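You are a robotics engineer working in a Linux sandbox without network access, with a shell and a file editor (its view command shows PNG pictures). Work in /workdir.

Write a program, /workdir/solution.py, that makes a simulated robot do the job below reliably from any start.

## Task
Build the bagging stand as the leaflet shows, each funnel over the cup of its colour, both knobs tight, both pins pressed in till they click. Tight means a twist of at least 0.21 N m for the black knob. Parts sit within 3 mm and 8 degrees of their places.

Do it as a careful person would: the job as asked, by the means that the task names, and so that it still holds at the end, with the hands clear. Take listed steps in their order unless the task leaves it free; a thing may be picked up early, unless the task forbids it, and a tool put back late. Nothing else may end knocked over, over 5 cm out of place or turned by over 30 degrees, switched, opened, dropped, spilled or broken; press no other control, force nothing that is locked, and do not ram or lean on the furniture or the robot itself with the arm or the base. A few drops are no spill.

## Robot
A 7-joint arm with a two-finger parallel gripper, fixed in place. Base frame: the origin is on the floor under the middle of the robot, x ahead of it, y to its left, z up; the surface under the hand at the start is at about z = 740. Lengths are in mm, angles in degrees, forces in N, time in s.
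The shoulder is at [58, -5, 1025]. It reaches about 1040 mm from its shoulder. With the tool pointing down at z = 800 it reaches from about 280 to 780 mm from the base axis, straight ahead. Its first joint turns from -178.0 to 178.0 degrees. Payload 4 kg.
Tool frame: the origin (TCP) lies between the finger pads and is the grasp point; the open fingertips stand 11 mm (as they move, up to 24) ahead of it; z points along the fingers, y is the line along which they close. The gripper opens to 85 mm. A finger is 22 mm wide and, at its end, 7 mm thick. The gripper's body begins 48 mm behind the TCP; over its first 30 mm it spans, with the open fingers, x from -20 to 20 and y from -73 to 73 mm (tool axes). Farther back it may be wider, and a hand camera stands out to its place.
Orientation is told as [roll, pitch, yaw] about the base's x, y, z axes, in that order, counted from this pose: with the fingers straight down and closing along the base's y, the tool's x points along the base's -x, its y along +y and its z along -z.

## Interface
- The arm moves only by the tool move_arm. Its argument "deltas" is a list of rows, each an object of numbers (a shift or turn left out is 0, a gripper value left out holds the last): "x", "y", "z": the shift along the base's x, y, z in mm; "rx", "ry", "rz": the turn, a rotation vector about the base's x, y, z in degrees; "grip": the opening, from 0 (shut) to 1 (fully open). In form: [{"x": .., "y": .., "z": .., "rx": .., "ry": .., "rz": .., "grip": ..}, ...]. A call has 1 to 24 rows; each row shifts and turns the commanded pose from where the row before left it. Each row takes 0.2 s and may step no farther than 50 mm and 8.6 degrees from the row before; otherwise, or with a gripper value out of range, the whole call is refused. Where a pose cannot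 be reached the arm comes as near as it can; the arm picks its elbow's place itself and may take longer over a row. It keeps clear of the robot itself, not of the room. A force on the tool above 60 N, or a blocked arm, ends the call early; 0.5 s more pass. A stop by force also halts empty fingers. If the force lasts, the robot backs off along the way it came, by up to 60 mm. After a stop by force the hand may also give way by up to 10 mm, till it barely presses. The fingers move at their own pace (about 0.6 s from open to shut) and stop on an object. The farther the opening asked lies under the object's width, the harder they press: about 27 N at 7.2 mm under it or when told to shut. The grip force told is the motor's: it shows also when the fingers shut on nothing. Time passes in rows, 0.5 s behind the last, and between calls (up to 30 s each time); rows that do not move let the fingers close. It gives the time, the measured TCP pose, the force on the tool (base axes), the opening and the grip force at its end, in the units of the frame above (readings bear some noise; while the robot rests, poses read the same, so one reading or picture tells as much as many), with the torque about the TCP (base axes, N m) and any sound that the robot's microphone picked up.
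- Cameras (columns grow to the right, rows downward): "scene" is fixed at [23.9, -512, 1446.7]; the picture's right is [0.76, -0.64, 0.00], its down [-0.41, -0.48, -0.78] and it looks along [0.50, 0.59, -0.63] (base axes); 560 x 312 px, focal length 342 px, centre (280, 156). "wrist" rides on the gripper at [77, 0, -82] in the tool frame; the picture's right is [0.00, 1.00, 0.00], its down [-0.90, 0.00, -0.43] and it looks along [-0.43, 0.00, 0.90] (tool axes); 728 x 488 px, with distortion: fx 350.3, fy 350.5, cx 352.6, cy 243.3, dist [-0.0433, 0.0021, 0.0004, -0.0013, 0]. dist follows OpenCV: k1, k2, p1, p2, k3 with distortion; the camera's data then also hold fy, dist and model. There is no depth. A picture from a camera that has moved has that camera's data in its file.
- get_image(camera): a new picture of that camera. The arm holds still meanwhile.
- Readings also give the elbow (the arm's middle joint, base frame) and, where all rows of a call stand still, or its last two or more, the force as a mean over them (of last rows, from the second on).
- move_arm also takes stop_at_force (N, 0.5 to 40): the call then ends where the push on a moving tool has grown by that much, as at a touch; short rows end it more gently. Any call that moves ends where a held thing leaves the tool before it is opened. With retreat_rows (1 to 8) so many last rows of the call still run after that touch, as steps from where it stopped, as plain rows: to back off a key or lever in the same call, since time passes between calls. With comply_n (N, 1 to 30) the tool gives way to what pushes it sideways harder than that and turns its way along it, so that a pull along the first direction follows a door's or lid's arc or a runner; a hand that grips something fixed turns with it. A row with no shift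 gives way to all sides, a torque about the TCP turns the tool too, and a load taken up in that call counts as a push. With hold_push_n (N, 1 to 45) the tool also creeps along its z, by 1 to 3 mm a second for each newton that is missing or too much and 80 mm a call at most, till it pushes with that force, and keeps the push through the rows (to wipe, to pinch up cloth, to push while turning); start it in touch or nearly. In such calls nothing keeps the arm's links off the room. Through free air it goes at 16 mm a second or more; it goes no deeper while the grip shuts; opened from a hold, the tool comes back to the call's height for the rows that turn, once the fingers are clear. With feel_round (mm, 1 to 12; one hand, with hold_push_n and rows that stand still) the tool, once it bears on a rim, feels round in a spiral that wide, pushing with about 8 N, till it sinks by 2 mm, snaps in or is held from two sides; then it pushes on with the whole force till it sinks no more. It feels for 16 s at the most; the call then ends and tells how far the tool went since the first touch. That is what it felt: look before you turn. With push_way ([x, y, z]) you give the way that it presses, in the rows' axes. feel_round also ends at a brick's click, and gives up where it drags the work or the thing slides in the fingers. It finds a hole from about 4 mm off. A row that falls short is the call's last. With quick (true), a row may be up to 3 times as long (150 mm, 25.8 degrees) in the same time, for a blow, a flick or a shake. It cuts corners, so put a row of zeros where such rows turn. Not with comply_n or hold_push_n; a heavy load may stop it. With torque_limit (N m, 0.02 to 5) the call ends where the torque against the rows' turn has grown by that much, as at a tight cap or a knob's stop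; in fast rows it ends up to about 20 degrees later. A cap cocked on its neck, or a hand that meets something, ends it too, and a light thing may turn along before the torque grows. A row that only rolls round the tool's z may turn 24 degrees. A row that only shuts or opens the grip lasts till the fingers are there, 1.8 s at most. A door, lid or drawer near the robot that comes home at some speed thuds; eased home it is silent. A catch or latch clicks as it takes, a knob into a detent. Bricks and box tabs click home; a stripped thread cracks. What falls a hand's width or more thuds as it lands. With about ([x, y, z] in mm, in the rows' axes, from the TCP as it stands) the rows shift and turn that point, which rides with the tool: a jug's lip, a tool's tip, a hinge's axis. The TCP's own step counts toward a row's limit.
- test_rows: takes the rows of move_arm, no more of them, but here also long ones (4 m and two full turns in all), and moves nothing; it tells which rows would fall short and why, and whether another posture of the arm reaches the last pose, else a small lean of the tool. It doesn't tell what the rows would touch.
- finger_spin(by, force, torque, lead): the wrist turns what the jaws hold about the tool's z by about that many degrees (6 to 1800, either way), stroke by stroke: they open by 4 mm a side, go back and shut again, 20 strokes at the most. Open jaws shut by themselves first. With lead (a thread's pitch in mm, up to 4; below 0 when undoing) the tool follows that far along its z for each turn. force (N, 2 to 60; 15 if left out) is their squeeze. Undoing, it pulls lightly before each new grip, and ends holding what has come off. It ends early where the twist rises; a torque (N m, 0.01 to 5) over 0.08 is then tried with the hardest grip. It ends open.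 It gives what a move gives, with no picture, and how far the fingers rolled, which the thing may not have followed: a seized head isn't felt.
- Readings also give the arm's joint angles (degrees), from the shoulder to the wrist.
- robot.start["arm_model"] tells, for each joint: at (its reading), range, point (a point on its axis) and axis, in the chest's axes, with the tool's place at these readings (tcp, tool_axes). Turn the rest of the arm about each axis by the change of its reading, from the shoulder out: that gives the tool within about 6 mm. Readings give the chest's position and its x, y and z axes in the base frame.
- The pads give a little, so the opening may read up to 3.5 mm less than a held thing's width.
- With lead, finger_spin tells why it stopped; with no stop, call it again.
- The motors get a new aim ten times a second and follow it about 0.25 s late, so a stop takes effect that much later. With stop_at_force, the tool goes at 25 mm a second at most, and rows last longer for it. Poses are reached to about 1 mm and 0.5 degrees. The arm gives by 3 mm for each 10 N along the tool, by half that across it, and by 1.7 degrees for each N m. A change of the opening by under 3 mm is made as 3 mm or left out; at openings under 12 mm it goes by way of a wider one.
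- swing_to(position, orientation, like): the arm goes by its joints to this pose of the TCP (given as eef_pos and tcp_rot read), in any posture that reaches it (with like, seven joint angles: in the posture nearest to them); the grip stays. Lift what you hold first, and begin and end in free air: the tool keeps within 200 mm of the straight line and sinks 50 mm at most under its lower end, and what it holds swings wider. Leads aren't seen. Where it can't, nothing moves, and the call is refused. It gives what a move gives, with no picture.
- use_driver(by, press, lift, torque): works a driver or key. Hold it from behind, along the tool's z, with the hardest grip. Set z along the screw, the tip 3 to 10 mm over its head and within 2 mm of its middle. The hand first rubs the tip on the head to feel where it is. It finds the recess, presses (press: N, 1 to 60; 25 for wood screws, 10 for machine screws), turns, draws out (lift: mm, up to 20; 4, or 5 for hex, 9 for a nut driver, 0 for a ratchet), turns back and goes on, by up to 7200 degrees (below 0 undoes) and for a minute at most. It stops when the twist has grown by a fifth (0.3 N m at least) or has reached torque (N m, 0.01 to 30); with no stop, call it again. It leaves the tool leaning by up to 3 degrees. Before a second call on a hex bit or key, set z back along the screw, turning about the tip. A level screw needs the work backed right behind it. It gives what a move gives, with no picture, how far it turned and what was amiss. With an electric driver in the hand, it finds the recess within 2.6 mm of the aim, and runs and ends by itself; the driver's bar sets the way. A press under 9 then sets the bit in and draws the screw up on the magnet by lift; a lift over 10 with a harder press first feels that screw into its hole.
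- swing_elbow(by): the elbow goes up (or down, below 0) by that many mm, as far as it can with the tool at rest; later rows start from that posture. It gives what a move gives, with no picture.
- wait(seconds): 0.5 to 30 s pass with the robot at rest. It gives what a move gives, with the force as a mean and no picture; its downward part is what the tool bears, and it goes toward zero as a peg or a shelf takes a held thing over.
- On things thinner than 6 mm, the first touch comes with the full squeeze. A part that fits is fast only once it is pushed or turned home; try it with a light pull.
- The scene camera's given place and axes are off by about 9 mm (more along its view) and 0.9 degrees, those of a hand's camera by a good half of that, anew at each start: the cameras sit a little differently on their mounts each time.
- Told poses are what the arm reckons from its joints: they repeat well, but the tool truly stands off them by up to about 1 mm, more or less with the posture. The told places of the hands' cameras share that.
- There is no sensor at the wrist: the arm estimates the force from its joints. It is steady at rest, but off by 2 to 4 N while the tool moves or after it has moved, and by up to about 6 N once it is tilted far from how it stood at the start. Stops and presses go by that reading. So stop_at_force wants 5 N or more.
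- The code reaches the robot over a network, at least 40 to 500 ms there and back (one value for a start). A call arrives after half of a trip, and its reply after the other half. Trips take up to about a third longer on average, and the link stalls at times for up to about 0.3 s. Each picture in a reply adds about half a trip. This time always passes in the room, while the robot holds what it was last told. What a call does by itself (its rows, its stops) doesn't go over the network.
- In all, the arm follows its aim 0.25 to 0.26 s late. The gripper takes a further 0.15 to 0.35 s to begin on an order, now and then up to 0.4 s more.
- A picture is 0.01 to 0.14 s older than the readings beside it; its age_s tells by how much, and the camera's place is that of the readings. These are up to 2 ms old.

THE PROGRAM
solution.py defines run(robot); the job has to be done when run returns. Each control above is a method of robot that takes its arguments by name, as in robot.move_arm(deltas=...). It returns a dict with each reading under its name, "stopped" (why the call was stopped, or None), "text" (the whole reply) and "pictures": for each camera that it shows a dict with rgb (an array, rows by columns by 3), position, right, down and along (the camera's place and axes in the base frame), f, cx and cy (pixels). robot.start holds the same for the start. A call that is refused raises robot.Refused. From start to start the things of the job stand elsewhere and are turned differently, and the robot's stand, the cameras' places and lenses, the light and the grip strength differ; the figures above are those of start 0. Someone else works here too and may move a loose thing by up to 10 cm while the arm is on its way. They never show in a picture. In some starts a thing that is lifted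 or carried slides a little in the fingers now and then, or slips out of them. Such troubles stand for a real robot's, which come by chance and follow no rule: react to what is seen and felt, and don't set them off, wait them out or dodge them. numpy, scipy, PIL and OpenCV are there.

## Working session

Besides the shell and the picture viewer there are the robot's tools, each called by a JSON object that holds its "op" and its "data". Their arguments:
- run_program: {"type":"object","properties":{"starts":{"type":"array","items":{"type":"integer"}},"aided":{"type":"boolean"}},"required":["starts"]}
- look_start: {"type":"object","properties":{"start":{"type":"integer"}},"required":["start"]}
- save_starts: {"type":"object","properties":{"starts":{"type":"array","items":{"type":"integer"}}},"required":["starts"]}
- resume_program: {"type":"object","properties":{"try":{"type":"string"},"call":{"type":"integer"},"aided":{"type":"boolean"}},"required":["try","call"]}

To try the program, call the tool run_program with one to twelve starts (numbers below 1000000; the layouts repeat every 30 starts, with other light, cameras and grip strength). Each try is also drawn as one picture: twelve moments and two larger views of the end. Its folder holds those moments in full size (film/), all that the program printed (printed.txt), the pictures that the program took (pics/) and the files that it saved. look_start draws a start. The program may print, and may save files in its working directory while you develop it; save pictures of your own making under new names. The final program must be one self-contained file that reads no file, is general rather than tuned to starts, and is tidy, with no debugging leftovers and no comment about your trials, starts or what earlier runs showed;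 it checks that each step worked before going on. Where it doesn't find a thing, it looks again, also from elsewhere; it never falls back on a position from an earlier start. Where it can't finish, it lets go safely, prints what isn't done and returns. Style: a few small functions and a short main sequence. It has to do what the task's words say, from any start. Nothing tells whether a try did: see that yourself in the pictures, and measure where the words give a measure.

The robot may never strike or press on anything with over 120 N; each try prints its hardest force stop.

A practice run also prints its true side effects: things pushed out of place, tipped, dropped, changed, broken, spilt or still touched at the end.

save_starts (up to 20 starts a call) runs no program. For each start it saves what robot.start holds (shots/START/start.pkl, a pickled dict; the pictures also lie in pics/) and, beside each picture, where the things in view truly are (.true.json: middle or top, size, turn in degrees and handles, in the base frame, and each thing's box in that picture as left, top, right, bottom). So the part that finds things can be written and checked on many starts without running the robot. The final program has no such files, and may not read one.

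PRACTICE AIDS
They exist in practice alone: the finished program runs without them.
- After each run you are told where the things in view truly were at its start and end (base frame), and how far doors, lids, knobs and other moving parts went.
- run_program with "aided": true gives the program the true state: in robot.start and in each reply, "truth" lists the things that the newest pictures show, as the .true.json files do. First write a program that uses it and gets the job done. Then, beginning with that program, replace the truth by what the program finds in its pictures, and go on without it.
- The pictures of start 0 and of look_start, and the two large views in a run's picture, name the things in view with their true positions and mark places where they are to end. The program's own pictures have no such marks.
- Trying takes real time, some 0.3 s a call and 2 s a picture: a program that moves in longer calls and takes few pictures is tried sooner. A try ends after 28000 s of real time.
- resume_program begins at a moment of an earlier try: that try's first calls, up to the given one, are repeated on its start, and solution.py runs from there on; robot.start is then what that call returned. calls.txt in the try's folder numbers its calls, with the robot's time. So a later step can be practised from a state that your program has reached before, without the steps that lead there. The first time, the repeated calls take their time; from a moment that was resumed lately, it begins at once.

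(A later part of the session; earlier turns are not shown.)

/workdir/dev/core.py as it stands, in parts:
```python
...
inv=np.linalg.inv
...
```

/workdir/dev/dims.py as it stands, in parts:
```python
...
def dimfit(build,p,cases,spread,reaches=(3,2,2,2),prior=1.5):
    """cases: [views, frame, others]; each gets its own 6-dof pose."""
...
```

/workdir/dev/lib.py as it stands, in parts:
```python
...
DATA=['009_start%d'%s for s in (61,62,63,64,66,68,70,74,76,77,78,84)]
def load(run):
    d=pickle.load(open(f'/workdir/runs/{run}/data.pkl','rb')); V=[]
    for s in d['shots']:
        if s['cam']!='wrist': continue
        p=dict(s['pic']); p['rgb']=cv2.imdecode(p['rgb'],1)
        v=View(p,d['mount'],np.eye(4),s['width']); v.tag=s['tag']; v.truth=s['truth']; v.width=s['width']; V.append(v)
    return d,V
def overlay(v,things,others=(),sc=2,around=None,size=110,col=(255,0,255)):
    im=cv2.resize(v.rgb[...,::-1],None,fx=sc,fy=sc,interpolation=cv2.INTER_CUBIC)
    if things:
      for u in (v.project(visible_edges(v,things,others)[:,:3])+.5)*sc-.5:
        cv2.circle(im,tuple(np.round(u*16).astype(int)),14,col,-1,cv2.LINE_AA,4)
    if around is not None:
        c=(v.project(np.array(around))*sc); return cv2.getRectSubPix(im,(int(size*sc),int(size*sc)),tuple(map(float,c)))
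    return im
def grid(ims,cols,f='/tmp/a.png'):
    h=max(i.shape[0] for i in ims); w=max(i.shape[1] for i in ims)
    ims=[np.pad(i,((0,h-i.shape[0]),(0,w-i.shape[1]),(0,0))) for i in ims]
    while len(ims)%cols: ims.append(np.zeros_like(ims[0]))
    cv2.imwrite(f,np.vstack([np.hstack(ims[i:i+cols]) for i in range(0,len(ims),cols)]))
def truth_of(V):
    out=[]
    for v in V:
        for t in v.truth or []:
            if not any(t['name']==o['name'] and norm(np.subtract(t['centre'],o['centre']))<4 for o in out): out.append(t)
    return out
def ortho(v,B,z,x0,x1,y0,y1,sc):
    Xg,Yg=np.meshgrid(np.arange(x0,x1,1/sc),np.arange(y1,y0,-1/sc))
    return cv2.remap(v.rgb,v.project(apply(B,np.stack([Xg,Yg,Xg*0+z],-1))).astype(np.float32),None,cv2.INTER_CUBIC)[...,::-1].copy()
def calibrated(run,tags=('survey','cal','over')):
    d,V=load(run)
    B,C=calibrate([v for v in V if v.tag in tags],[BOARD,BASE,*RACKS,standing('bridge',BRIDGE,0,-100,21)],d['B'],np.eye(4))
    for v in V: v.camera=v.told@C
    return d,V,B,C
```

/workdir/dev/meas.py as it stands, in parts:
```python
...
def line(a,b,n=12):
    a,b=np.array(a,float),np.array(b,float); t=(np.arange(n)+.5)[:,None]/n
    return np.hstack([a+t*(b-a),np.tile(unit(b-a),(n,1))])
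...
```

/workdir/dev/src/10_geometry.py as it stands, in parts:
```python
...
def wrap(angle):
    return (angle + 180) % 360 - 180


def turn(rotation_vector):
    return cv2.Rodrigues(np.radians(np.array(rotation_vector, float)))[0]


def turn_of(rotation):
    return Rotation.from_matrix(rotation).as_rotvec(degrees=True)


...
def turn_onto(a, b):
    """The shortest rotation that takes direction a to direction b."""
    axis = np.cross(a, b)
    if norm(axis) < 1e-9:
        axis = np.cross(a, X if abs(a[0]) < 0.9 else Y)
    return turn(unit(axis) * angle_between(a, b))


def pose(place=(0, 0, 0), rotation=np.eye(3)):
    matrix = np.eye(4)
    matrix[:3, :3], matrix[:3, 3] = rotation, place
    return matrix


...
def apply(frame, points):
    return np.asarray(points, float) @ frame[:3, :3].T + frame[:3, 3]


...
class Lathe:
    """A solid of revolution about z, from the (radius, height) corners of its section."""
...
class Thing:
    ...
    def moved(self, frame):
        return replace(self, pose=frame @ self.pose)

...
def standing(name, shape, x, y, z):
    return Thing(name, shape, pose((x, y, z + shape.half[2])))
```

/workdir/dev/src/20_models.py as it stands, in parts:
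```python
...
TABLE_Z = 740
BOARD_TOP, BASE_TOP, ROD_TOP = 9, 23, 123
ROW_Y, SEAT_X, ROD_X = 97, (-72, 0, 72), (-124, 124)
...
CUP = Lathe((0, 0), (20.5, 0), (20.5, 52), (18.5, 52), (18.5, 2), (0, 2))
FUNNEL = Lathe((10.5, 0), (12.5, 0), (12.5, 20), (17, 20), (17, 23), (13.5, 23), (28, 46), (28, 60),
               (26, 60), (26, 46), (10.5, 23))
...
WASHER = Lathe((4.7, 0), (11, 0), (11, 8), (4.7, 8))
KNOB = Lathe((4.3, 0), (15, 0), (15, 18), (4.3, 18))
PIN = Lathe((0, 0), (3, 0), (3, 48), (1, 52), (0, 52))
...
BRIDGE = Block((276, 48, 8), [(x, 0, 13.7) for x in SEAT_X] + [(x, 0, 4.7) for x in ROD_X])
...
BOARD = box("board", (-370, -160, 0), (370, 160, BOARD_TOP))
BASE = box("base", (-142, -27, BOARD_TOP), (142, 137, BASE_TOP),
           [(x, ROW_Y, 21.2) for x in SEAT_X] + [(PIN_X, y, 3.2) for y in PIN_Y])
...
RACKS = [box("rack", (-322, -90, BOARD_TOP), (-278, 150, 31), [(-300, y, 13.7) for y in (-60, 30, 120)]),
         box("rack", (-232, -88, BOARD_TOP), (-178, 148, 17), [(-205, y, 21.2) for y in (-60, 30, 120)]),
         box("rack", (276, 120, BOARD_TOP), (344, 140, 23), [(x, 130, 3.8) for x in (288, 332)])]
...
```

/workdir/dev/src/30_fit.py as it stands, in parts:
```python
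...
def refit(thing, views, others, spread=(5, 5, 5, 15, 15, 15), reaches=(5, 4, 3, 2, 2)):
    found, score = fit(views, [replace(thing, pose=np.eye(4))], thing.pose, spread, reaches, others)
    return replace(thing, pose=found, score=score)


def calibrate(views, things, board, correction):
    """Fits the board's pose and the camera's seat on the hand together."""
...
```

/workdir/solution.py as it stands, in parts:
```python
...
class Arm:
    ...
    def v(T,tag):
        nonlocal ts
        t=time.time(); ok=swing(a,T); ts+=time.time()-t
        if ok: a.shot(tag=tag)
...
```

View /tmp/a.png

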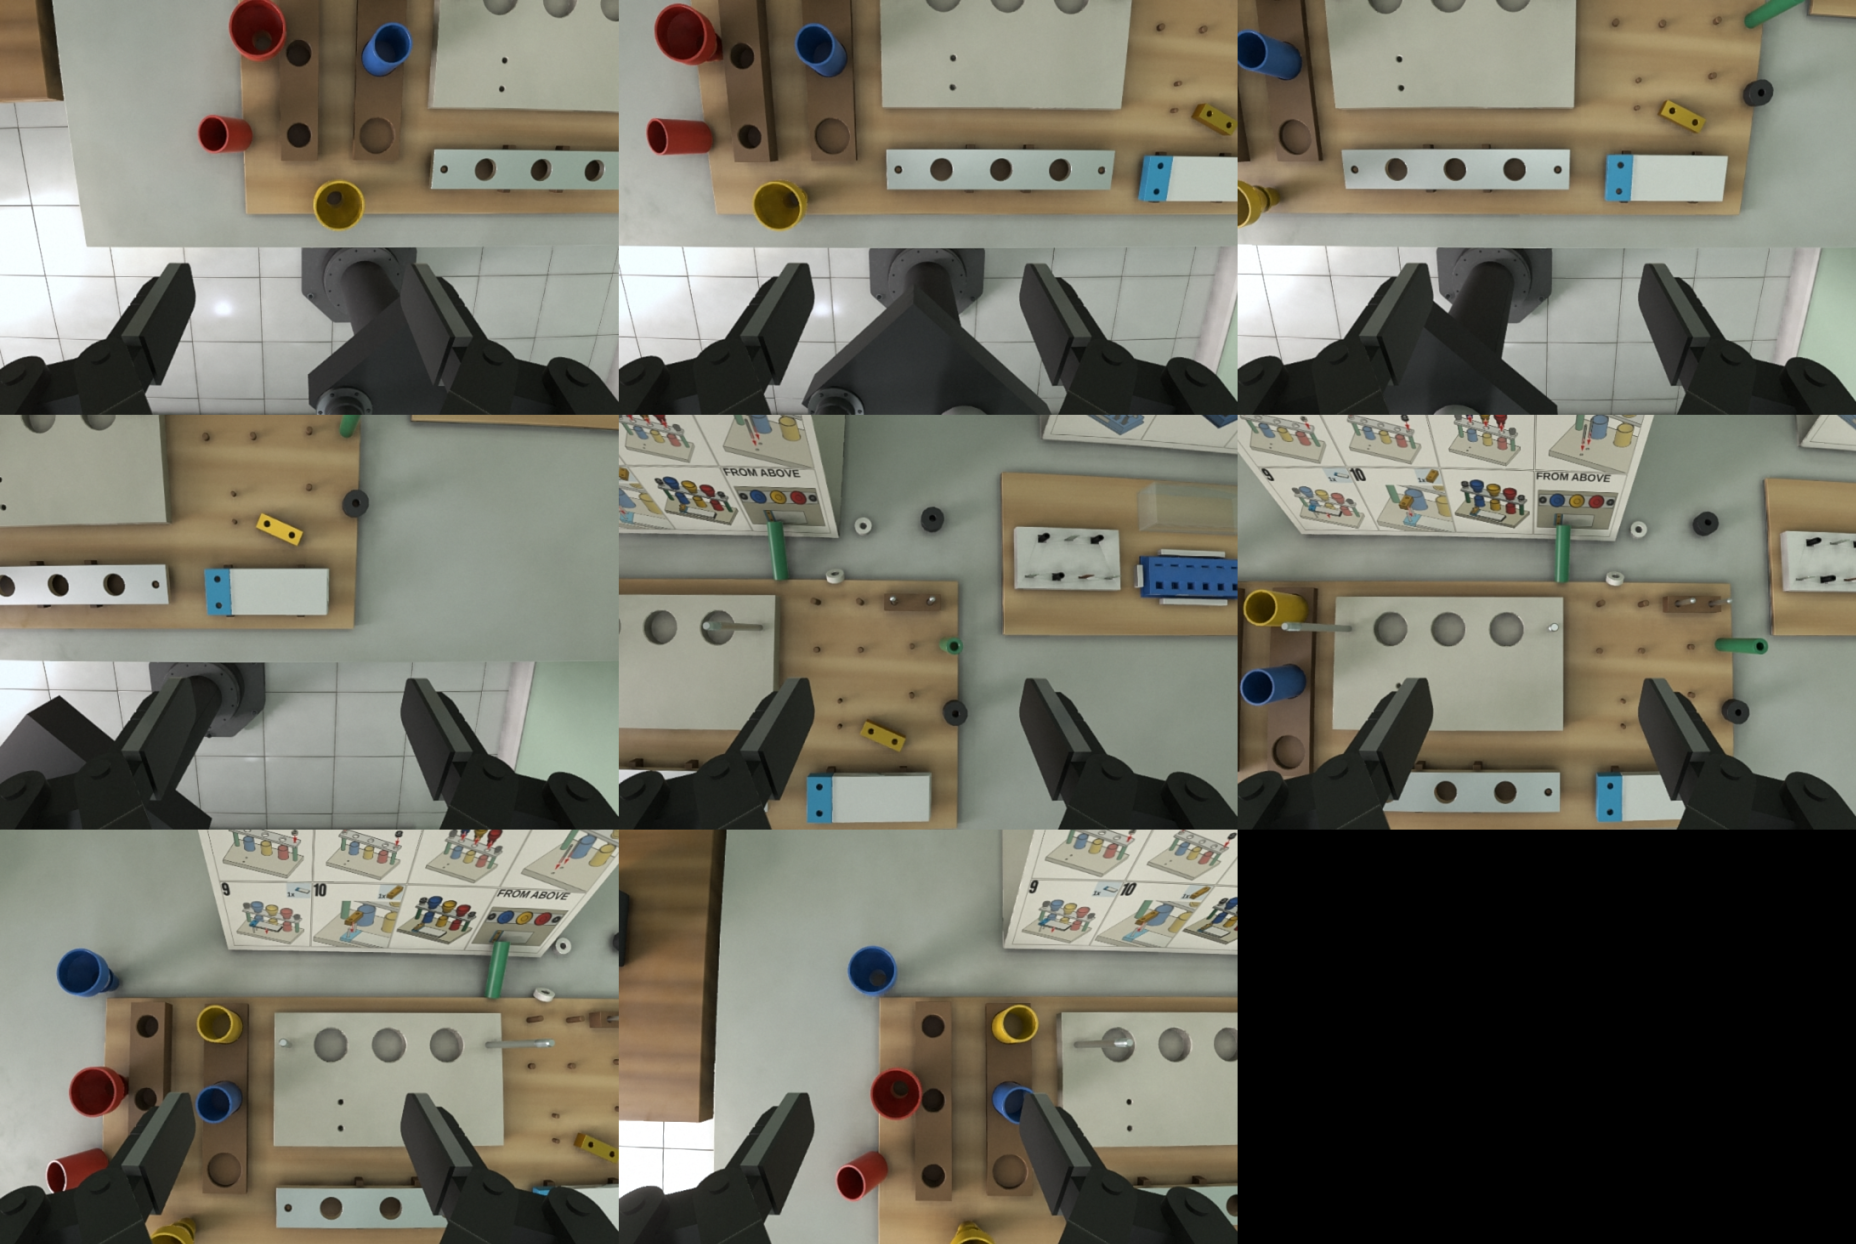

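```bash
cd /workdir && cat > /tmp/t.py <<'E'
exec(open('/workdir/dev/lib.py').read())
for run in ('007_start23','006_start18','008_start0'):
    d=pickle.load(open(f'/workdir/runs/{run}/data.pkl','rb')); print(run,d.keys(),[(s['cam'][0],s['tag']) for s in d['shots']])
d,V=load('007_start23')
grid([cv2.resize(v.rgb[...,::-1],None,fx=.6,fy=.6,interpolation=cv2.INTER_AREA) for v in V[-16:]],4)
E
python /tmp/t.py
```

```text
007_start23 dict_keys(['shots', 'B', 'mount', 'texts']) [('w', 'cal'), ('w', 'cal'), ('w', 'cal'), ('w', 'cal'), ('w', 'left'), ('w', 'funnel'), ('w', 'funnel'), ('w', 'cup'), ('w', 'cup'), ('w', 'holes'), ('w', 'rods'), ('w', 'rods'), ('w', 'right'), ('w', 'pins'), ('w', 'pad'), ('w', 'pad'), ('w', 'bridge'), ('w', 'grip'), ('w', 'grip'), ('w', 'grip'), ('w', 'grip'), ('w', 'grip'), ('w', 'grip'), ('s', 'self'), ('s', 'self')]
006_start18 dict_keys(['shots', 'B', 'mount', 'texts']) [('w', 'over'), ('w', 'survey'), ('w', 'survey'), ('w', 'survey'), ('w', 'survey'), ('w', 'survey'), ('w', 'survey'), ('w', 'survey'), ('w', 'cal'), ('w', 'cal'), ('w', 'cal'), ('w', 'leaf')]
008_start0 dict_keys(['shots', 'B', 'mount', 'log']) [('w', 'cal'), ('w', 'cal'), ('w', 'cal'), ('w', 'right'), ('w', 'pins'), ('w', 'pad'), ('w', 'pad'), ('w', 'bridge'), ('w', 'washer'), ('w', 'tube'), ('w', 'cal'), ('w', 'left'), ('w', 'funnel'), ('s', 'self'), ('s', 'self'), ('s', 'self'), ('s', 'self'), ('s', 'self'), ('s', 'self'), ('s', 'self'), ('s', 'self'), ('s', 'self')]
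```

View /tmp/a.png

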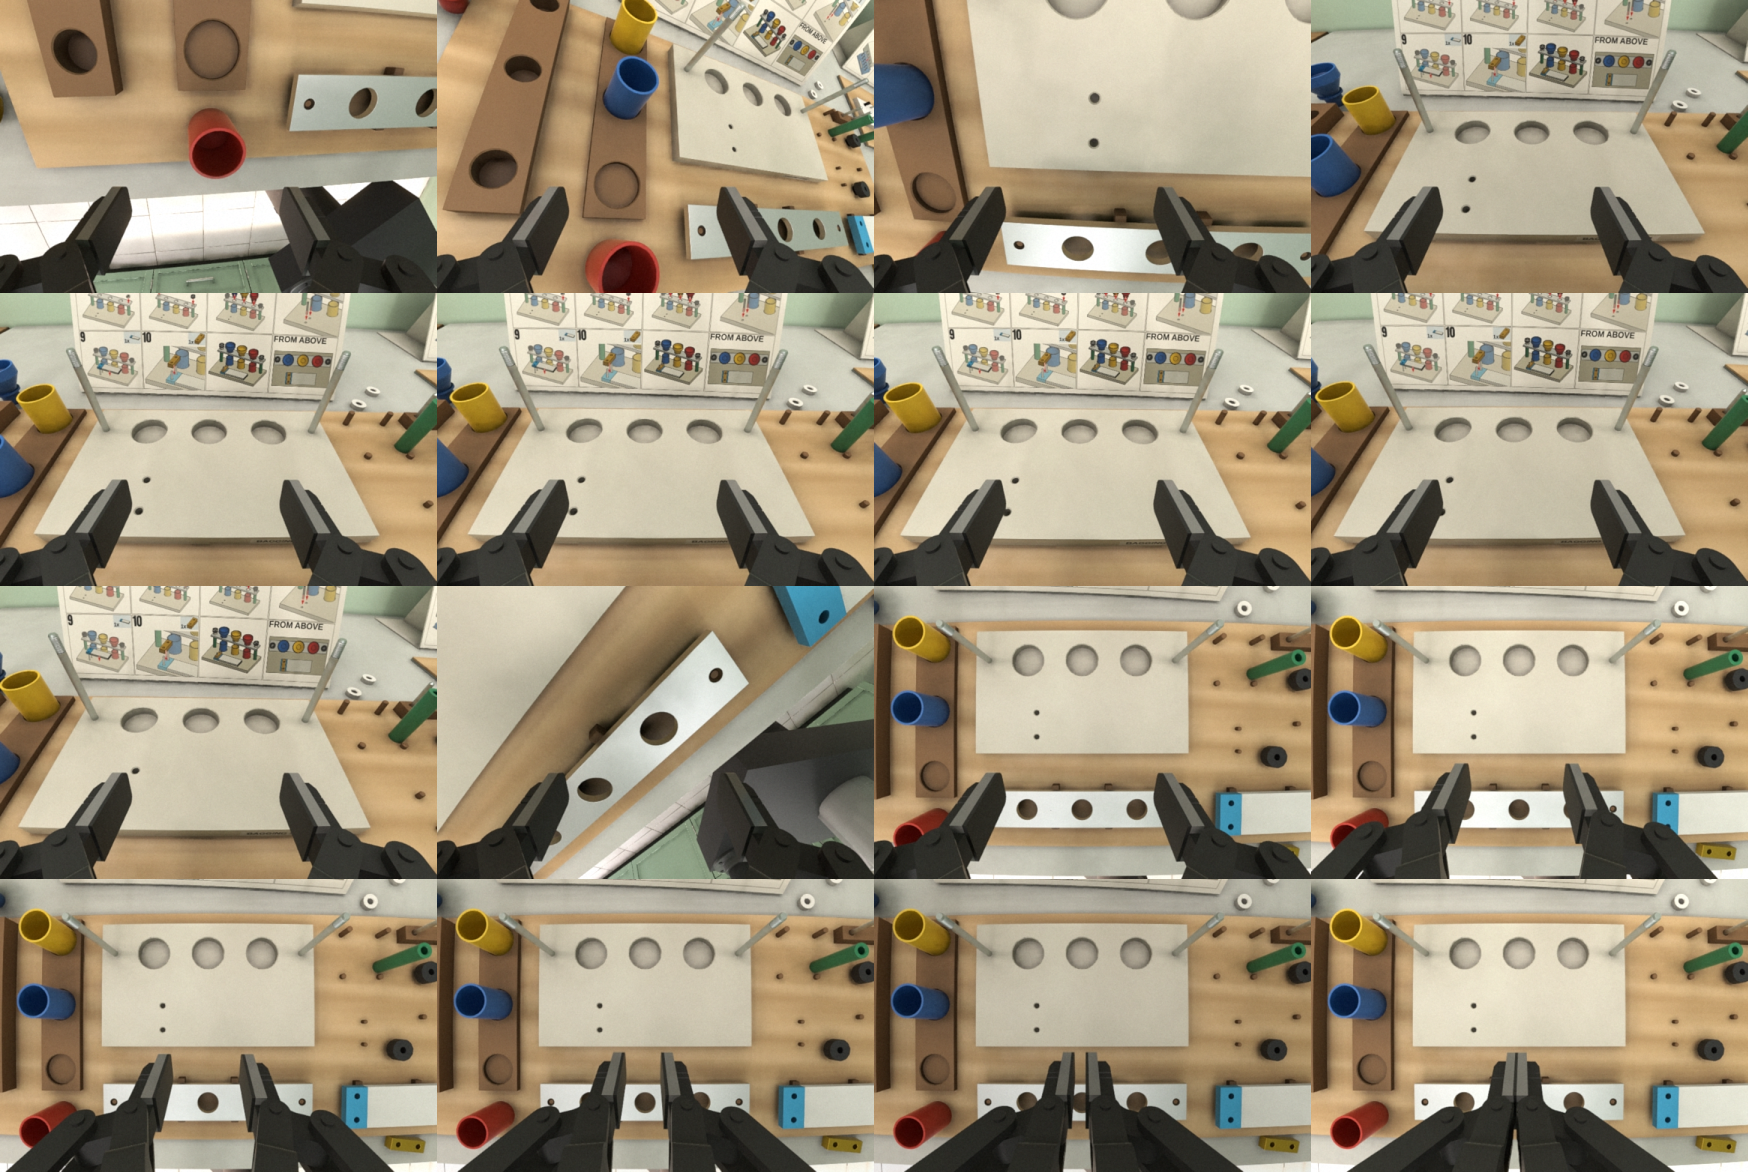

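```bash
cd /workdir && cat > /tmp/t.py <<'E'
exec(open('/workdir/dev/lib.py').read())
d,V=load('007_start23')
d2,V2=load('008_start0')
ims=[V[5].rgb,V[6].rgb,V2[3].rgb,V2[4].rgb]
grid([i[...,::-1] for i in ims],2)
E
python /tmp/t.py
```

```text
(no output)
```

View /tmp/a.png

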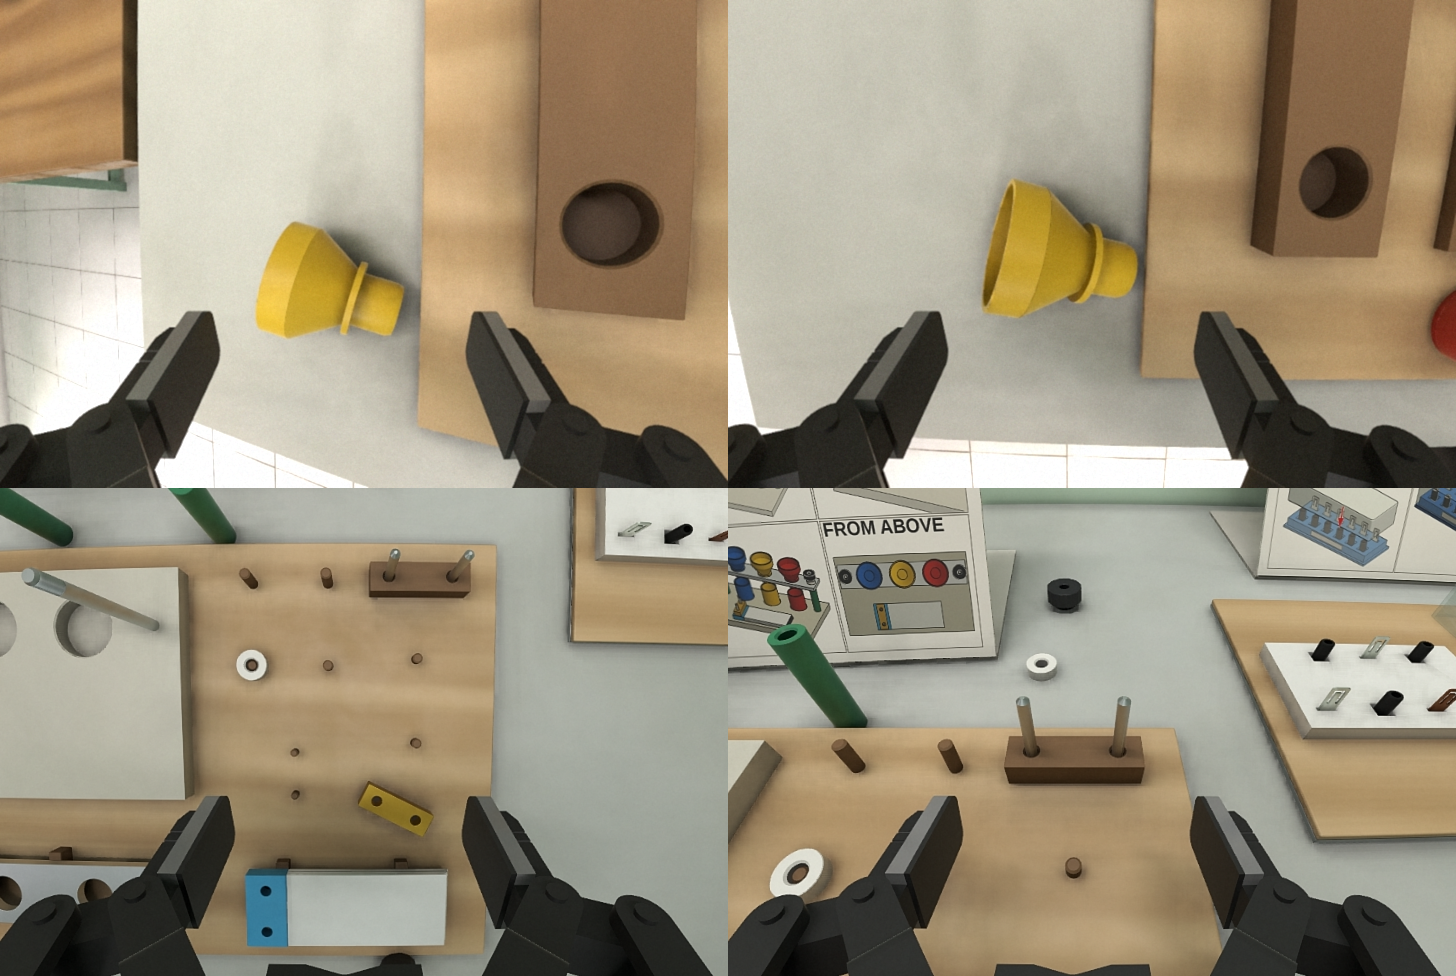

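```bash
cd /workdir && sed -i 's/BOARD_TOP, BASE_TOP, ROD_TOP = 9, 23, 123/BOARD_TOP, BASE_TOP, ROD_TOP = 9, 24, 123/' dev/src/20_models.py && cat > /tmp/t.py <<'E'
exec(open('/workdir/dev/dims.py').read())
d,V=load('007_start23')
B,C=calibrate(V[:4],[BOARD,BASE,*RACKS,standing('bridge',BRIDGE,0,-100,21)],d['B'],np.eye(4))
for v in V: v.camera=v.told@C
T=truth_of(V); f=[t for t in T if t['name']=='yellow stand funnel'][0]
best=None
for az in range(0,360,20):
    ax=turn(az*Z)@turn(71*Y)@Z
    t=refit(Thing('f',FUNNEL,pose(f['centre'],turn_onto(Z,ax))),V[5:7],[],reaches=(10,8,6,4,3,2))
    if best is None or t.score>best.score: best=t
print(best.score)
def build(rs,zc,rc,hc,rn,zb,rt,wall): return [Thing('f',Lathe((rs-wall,0),(rs,0),(rs,zc),(rc,zc),(rc,zc+hc),(rn,zc+hc),(rt,zb),(rt,60),(rt-wall,60),(rt-wall,zb),(rn-wall,zc+hc)),np.eye(4))]
cases=[[V[5:7],best.pose,[]]]
p=dimfit(build,dict(rs=12.5,zc=19,rc=17,hc=2.5,rn=13.5,zb=47,rt=28,wall=2),cases,(5,5,5,15,15,15),reaches=(4,4,3,3,2,2))
th=build(**p)[0].moved(cases[0][1])
ims=[overlay(v,[th],sc=3,around=th.place,size=180) for v in V[5:7]]
d2,V2=load('008_start0')
ims.append(cv2.resize(V2[4].rgb[75:195,270:390,::-1],None,fx=4.5,fy=4.5,interpolation=cv2.INTER_CUBIC))
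ims.append(cv2.resize(V2[4].rgb[195:315,265:425,::-1],None,fx=3.3,fy=3.3,interpolation=cv2.INTER_CUBIC))
ims.append(cv2.resize(V2[3].rgb[50:170,10:130,::-1],None,fx=4.5,fy=4.5,interpolation=cv2.INTER_CUBIC))
d3,V3=load('009_start74'); T3=truth_of(V3); k=[t for t in T3 if 'knob' in t['name'] and t['tilt']>80][0]
B3,C3=calibrate(V3[1:],[BOARD,BASE,*RACKS,standing('bridge',BRIDGE,0,-100,21)],d3['B'],np.eye(4))
v=min(V3,key=lambda v:norm(v.eye-k['centre'])); ims.append(overlay(v,[],sc=9,around=k['centre'],size=60))
grid(ims,3)
E
python /tmp/t.py
```

```text
0.6067244823443879
score 0.609 {'rs': 12.73, 'zc': 19.98, 'rc': 17.83, 'hc': 3.02, 'rn': 14.09, 'zb': 46.25, 'rt': 27.76, 'wall': 2.29}
```

View /tmp/a.png

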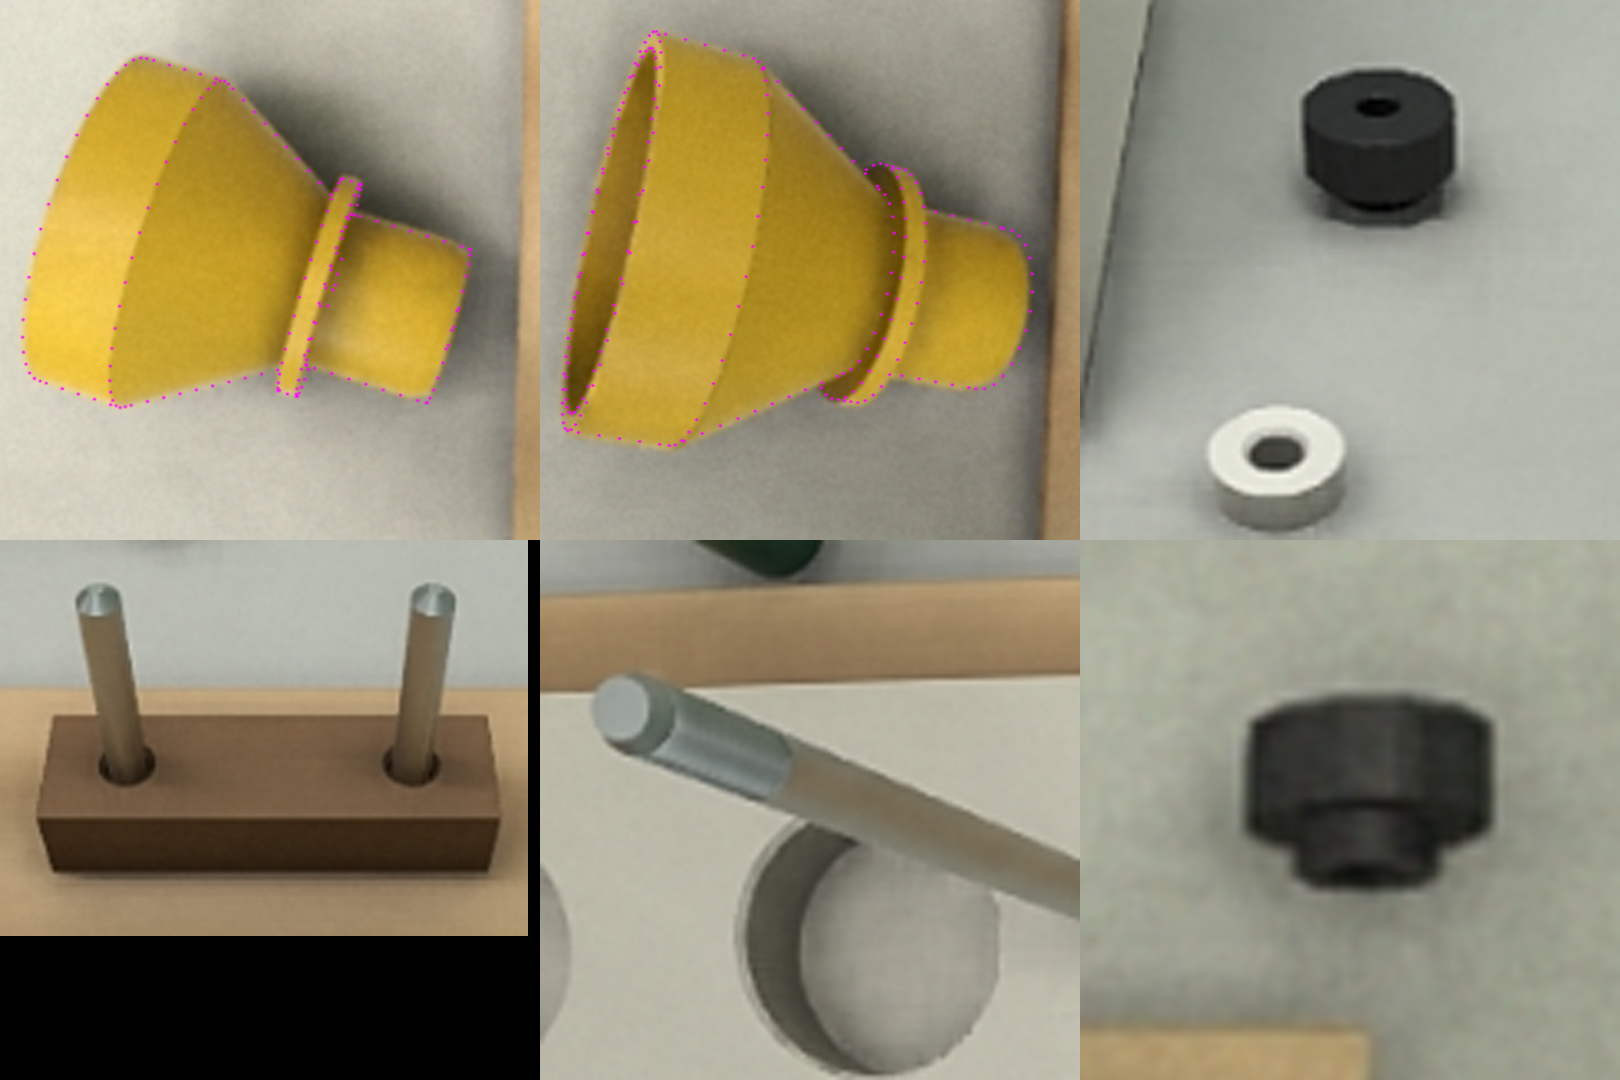

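```bash
cd /workdir && python - <<'E'
import re
f='dev/src/20_models.py'; s=open(f).read()
a=s.index('FUNNEL = '); b=s.index('TUBE = ')
s=s[:a]+'''FUNNEL = Lathe((10.7, 0), (12, 0), (13, 2), (13, 20), (18, 20), (18, 23), (14, 23), (28, 46), (28, 60),
               (25.7, 60), (25.7, 46), (10.7, 23))
'''+s[b:]
s=s.replace('KNOB = Lathe((4.3, 0), (15, 0), (15, 18), (4.3, 18))','KNOB = Lathe((4.3, 0), (9, 0), (9, 6), (14.8, 6), (14.8, 18), (4.3, 18))')
open(f,'w').write(s)
E
cat > /tmp/t.py <<'E'
exec(open('/workdir/dev/dims.py').read())
S=[calibrated(r) for r in DATA]
pickle.dump([(B,C) for d,V,B,C in S],open('/workdir/dev/cal.pkl','wb'))
def peg(x,y,r,h): return standing('peg',Lathe((0,0),(r,0),(r,h),(0,h)),x,y,9)
for x,y,r,h in [(190,130,3.3,22),(245,130,3.3,22),(190,70,3.3,6),(245,70,3.3,6),(310,75,3,10),(310,12,3,10),(220,5,2.5,8),(220,-27,2.5,8)]:
    cases=[[[v for v in V if v.tag!='over'],B,[]] for d,V,B,C in S]
    dimfit(lambda x,y,r,h:[peg(x,y,r,h)],dict(x=x,y=y,r=r,h=h),cases,[.01]*6,reaches=(4,3,2,2),prior=4)
d,V=load('008_start0'); B,C=calibrate(V[:3],[BOARD,BASE,*RACKS,standing('bridge',BRIDGE,0,-100,21)],d['B'],np.eye(4))
d2,V2=load('007_start23'); B2,C2=calibrate(V2[:4],[BOARD,BASE,*RACKS,standing('bridge',BRIDGE,0,-100,21)],d2['B'],np.eye(4))
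for v in V: v.camera=v.told@C
for v in V2: v.camera=v.told@C2
def g(v,B,z,x0,x1,y0,y1,sc=4):
    im=ortho(v,B,z,x0,x1,y0,y1,sc)
    for x in range(x0,x1,20): cv2.line(im,((x-x0)*sc,0),((x-x0)*sc,8),(0,0,255)); cv2.putText(im,str(x),((x-x0)*sc,20),0,.4,(0,0,255))
    for y in range(y0,y1,10): cv2.line(im,(0,(y1-y)*sc),(8,(y1-y)*sc),(0,0,255)); cv2.putText(im,str(y),(10,(y1-y)*sc),0,.4,(0,0,255))
    return im
grid([g(V2[17],B2,21,-100,100,-150,-50),g(V[3],B,17,160,360,-160,-60),g(V2[9],B2,21,-100,100,-150,-50),g(V2[17],B2,17,160,360,-160,-60)],2)
E
python /tmp/t.py
```

```text
score 0.77 {'x': 190.2, 'y': 130.17, 'r': 3.74, 'h': 20.29}
score 0.821 {'x': 245.24, 'y': 130.14, 'r': 3.76, 'h': 20.32}
score 0.794 {'x': 190.25, 'y': 70.14, 'r': 3.87, 'h': 4.21}
score 0.79 {'x': 245.36, 'y': 70.18, 'r': 3.84, 'h': 4.11}
score 0.755 {'x': 310.42, 'y': 75.18, 'r': 3.56, 'h': 6.37}
score 0.76 {'x': 310.48, 'y': 12.97, 'r': 3.61, 'h': 6.08}
score 0.785 {'x': 220.4, 'y': 5.89, 'r': 2.74, 'h': 6.01}
score 0.762 {'x': 220.35, 'y': -26.18, 'r': 2.73, 'h': 6.09}
```

View /tmp/a.png

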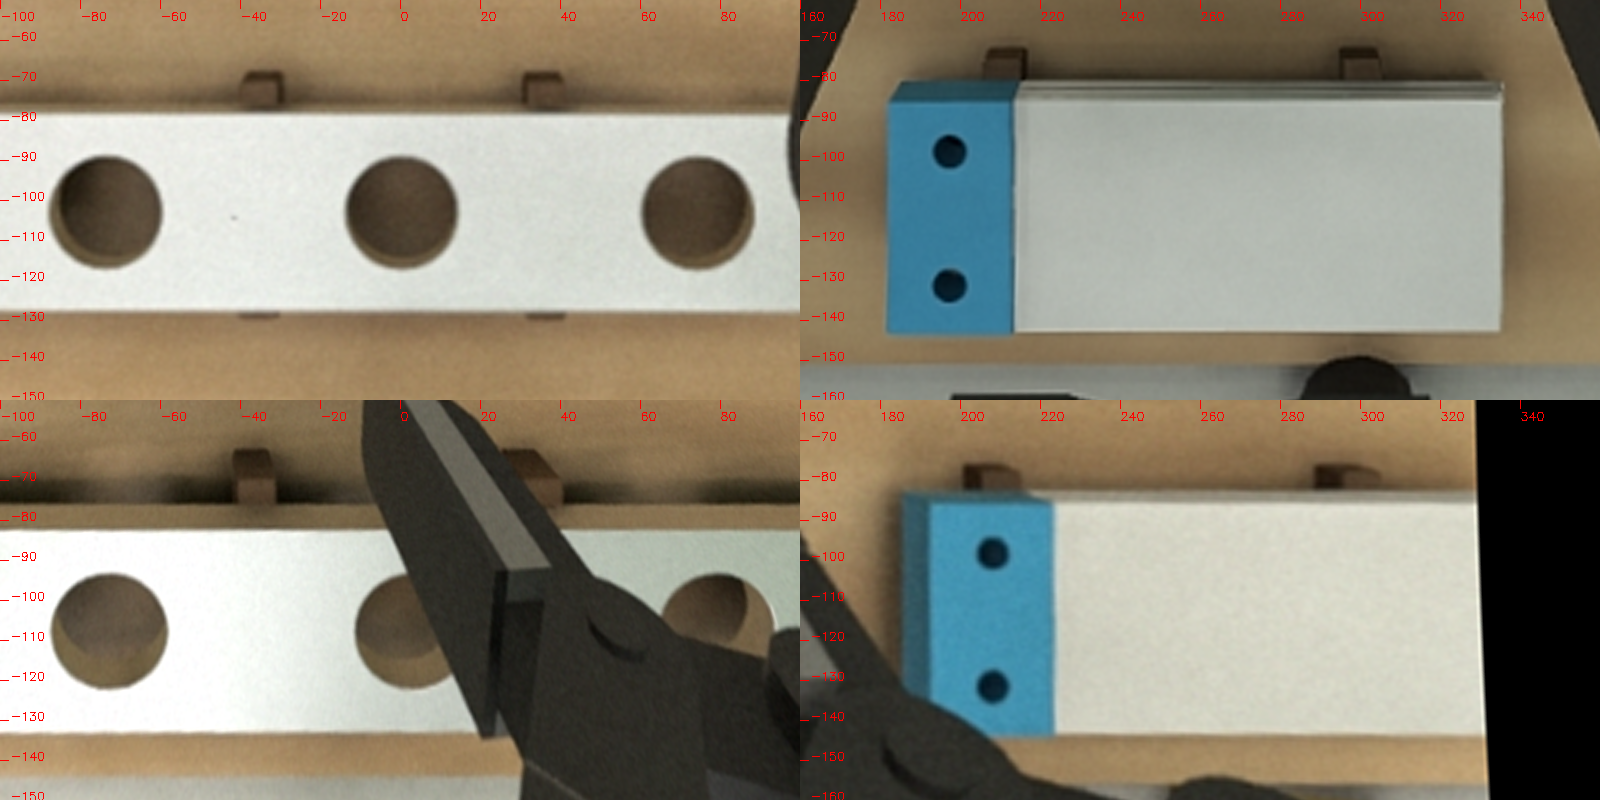

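```bash
cd /workdir && cat > /tmp/t.py <<'E'
exec(open('/workdir/dev/dims.py').read())
cal=pickle.load(open('/workdir/dev/cal.pkl','rb'))
S=[]
for r,(B,C) in zip(DATA,cal):
    d,V=load(r)
    for v in V: v.camera=v.told@C
    T=truth_of(V); L=[t for t in T if 'leaflet' in t['name'] or 'sheet' in t['name']]
    S.append((V,B,L))
    print(r,[(t['name'][:12],apply(inv(B),t['centre']).round(),t['size'],round(wrap(t['yaw']-turn_of(B[:3,:3])[2]))) for t in L])
print(sorted({t['name'] for t in T}))
V,B,L=S[0]
d,V=load('006_start18')
grid([V[-1].rgb[...,::-1],V[0].rgb[...,::-1]],2)
E
python /tmp/t.py
```

```text
009_start61 [('bagging stan', array([ -7., 304., 131.]), [420.0, 193.0, 265.0], 1)]
009_start62 []
009_start63 [('bagging stan', array([-34., 317., 132.]), [420.0, 193.0, 265.0], -6)]
009_start64 []
009_start66 []
009_start68 [('bagging stan', array([ -7., 281., 134.]), [420.0, 193.0, 265.0], -2)]
009_start70 []
009_start74 []
009_start76 [('bagging stan', array([-49., 303., 133.]), [420.0, 193.0, 265.0], 2)]
009_start77 []
009_start78 []
009_start84 []
['bag pad', 'bag pin', 'bagging stand work board', 'black knob', 'blue catch cup', 'blue stand funnel', 'brass keeper bar', 'funnel bridge', 'red catch cup', 'red stand funnel', 'spacer tube', 'stand base', 'thick washer', 'yellow catch cup', 'yellow stand funnel']
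```

View /tmp/a.png

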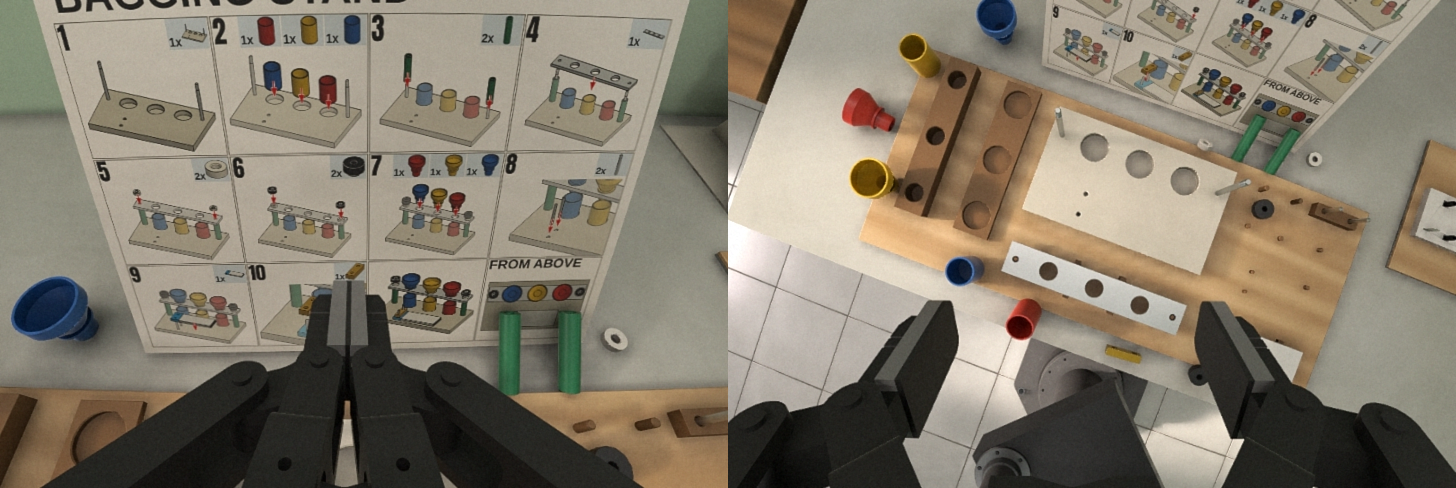

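```bash
cd /workdir && cat > /tmp/t.py <<'E'
exec(open('/workdir/dev/dims.py').read())
cal=pickle.load(open('/workdir/dev/cal.pkl','rb'))
ims=[]
for i in (0,2):
    r=DATA[i]; B,C=cal[i]
    d,V=load(r)
    for v in V: v.camera=v.told@C
    t=[t for t in truth_of(V) if 'leaflet' in t['name'] or 'sheet' in t['name']][0]
    F=pose([*t['centre'][:2],740],turn(t['yaw']*Z))@pose((0,-96.5,0))
    print([v.tag for v in V])
    for lean in (18,27):
        G=F@pose(rotation=turn((90-lean)*X))
        im=np.mean([ortho(v,G,0,-230,230,-20,200,2) for v in V if v.tag=='survey'][-3:-1],0).astype(np.uint8)
        for x in range(-220,230,20): cv2.line(im,((x+230)*2,0),((x+230)*2,8),(0,0,255)); cv2.putText(im,str(x),((x+230)*2,20),0,.35,(0,0,255))
        for y in range(-20,200,20): cv2.line(im,(0,(200-y)*2),(8,(200-y)*2),(0,0,255)); cv2.putText(im,str(y),(10,(200-y)*2),0,.4,(0,0,255))
        ims.append(im)
grid(ims,2)
E
python /tmp/t.py
```

```text
['over', 'survey', 'survey', 'survey', 'survey', 'survey', 'survey', 'survey', 'survey', 'cal', 'cal']
['survey', 'survey', 'survey', 'survey', 'survey', 'survey', 'survey', 'survey', 'cal', 'cal']
```

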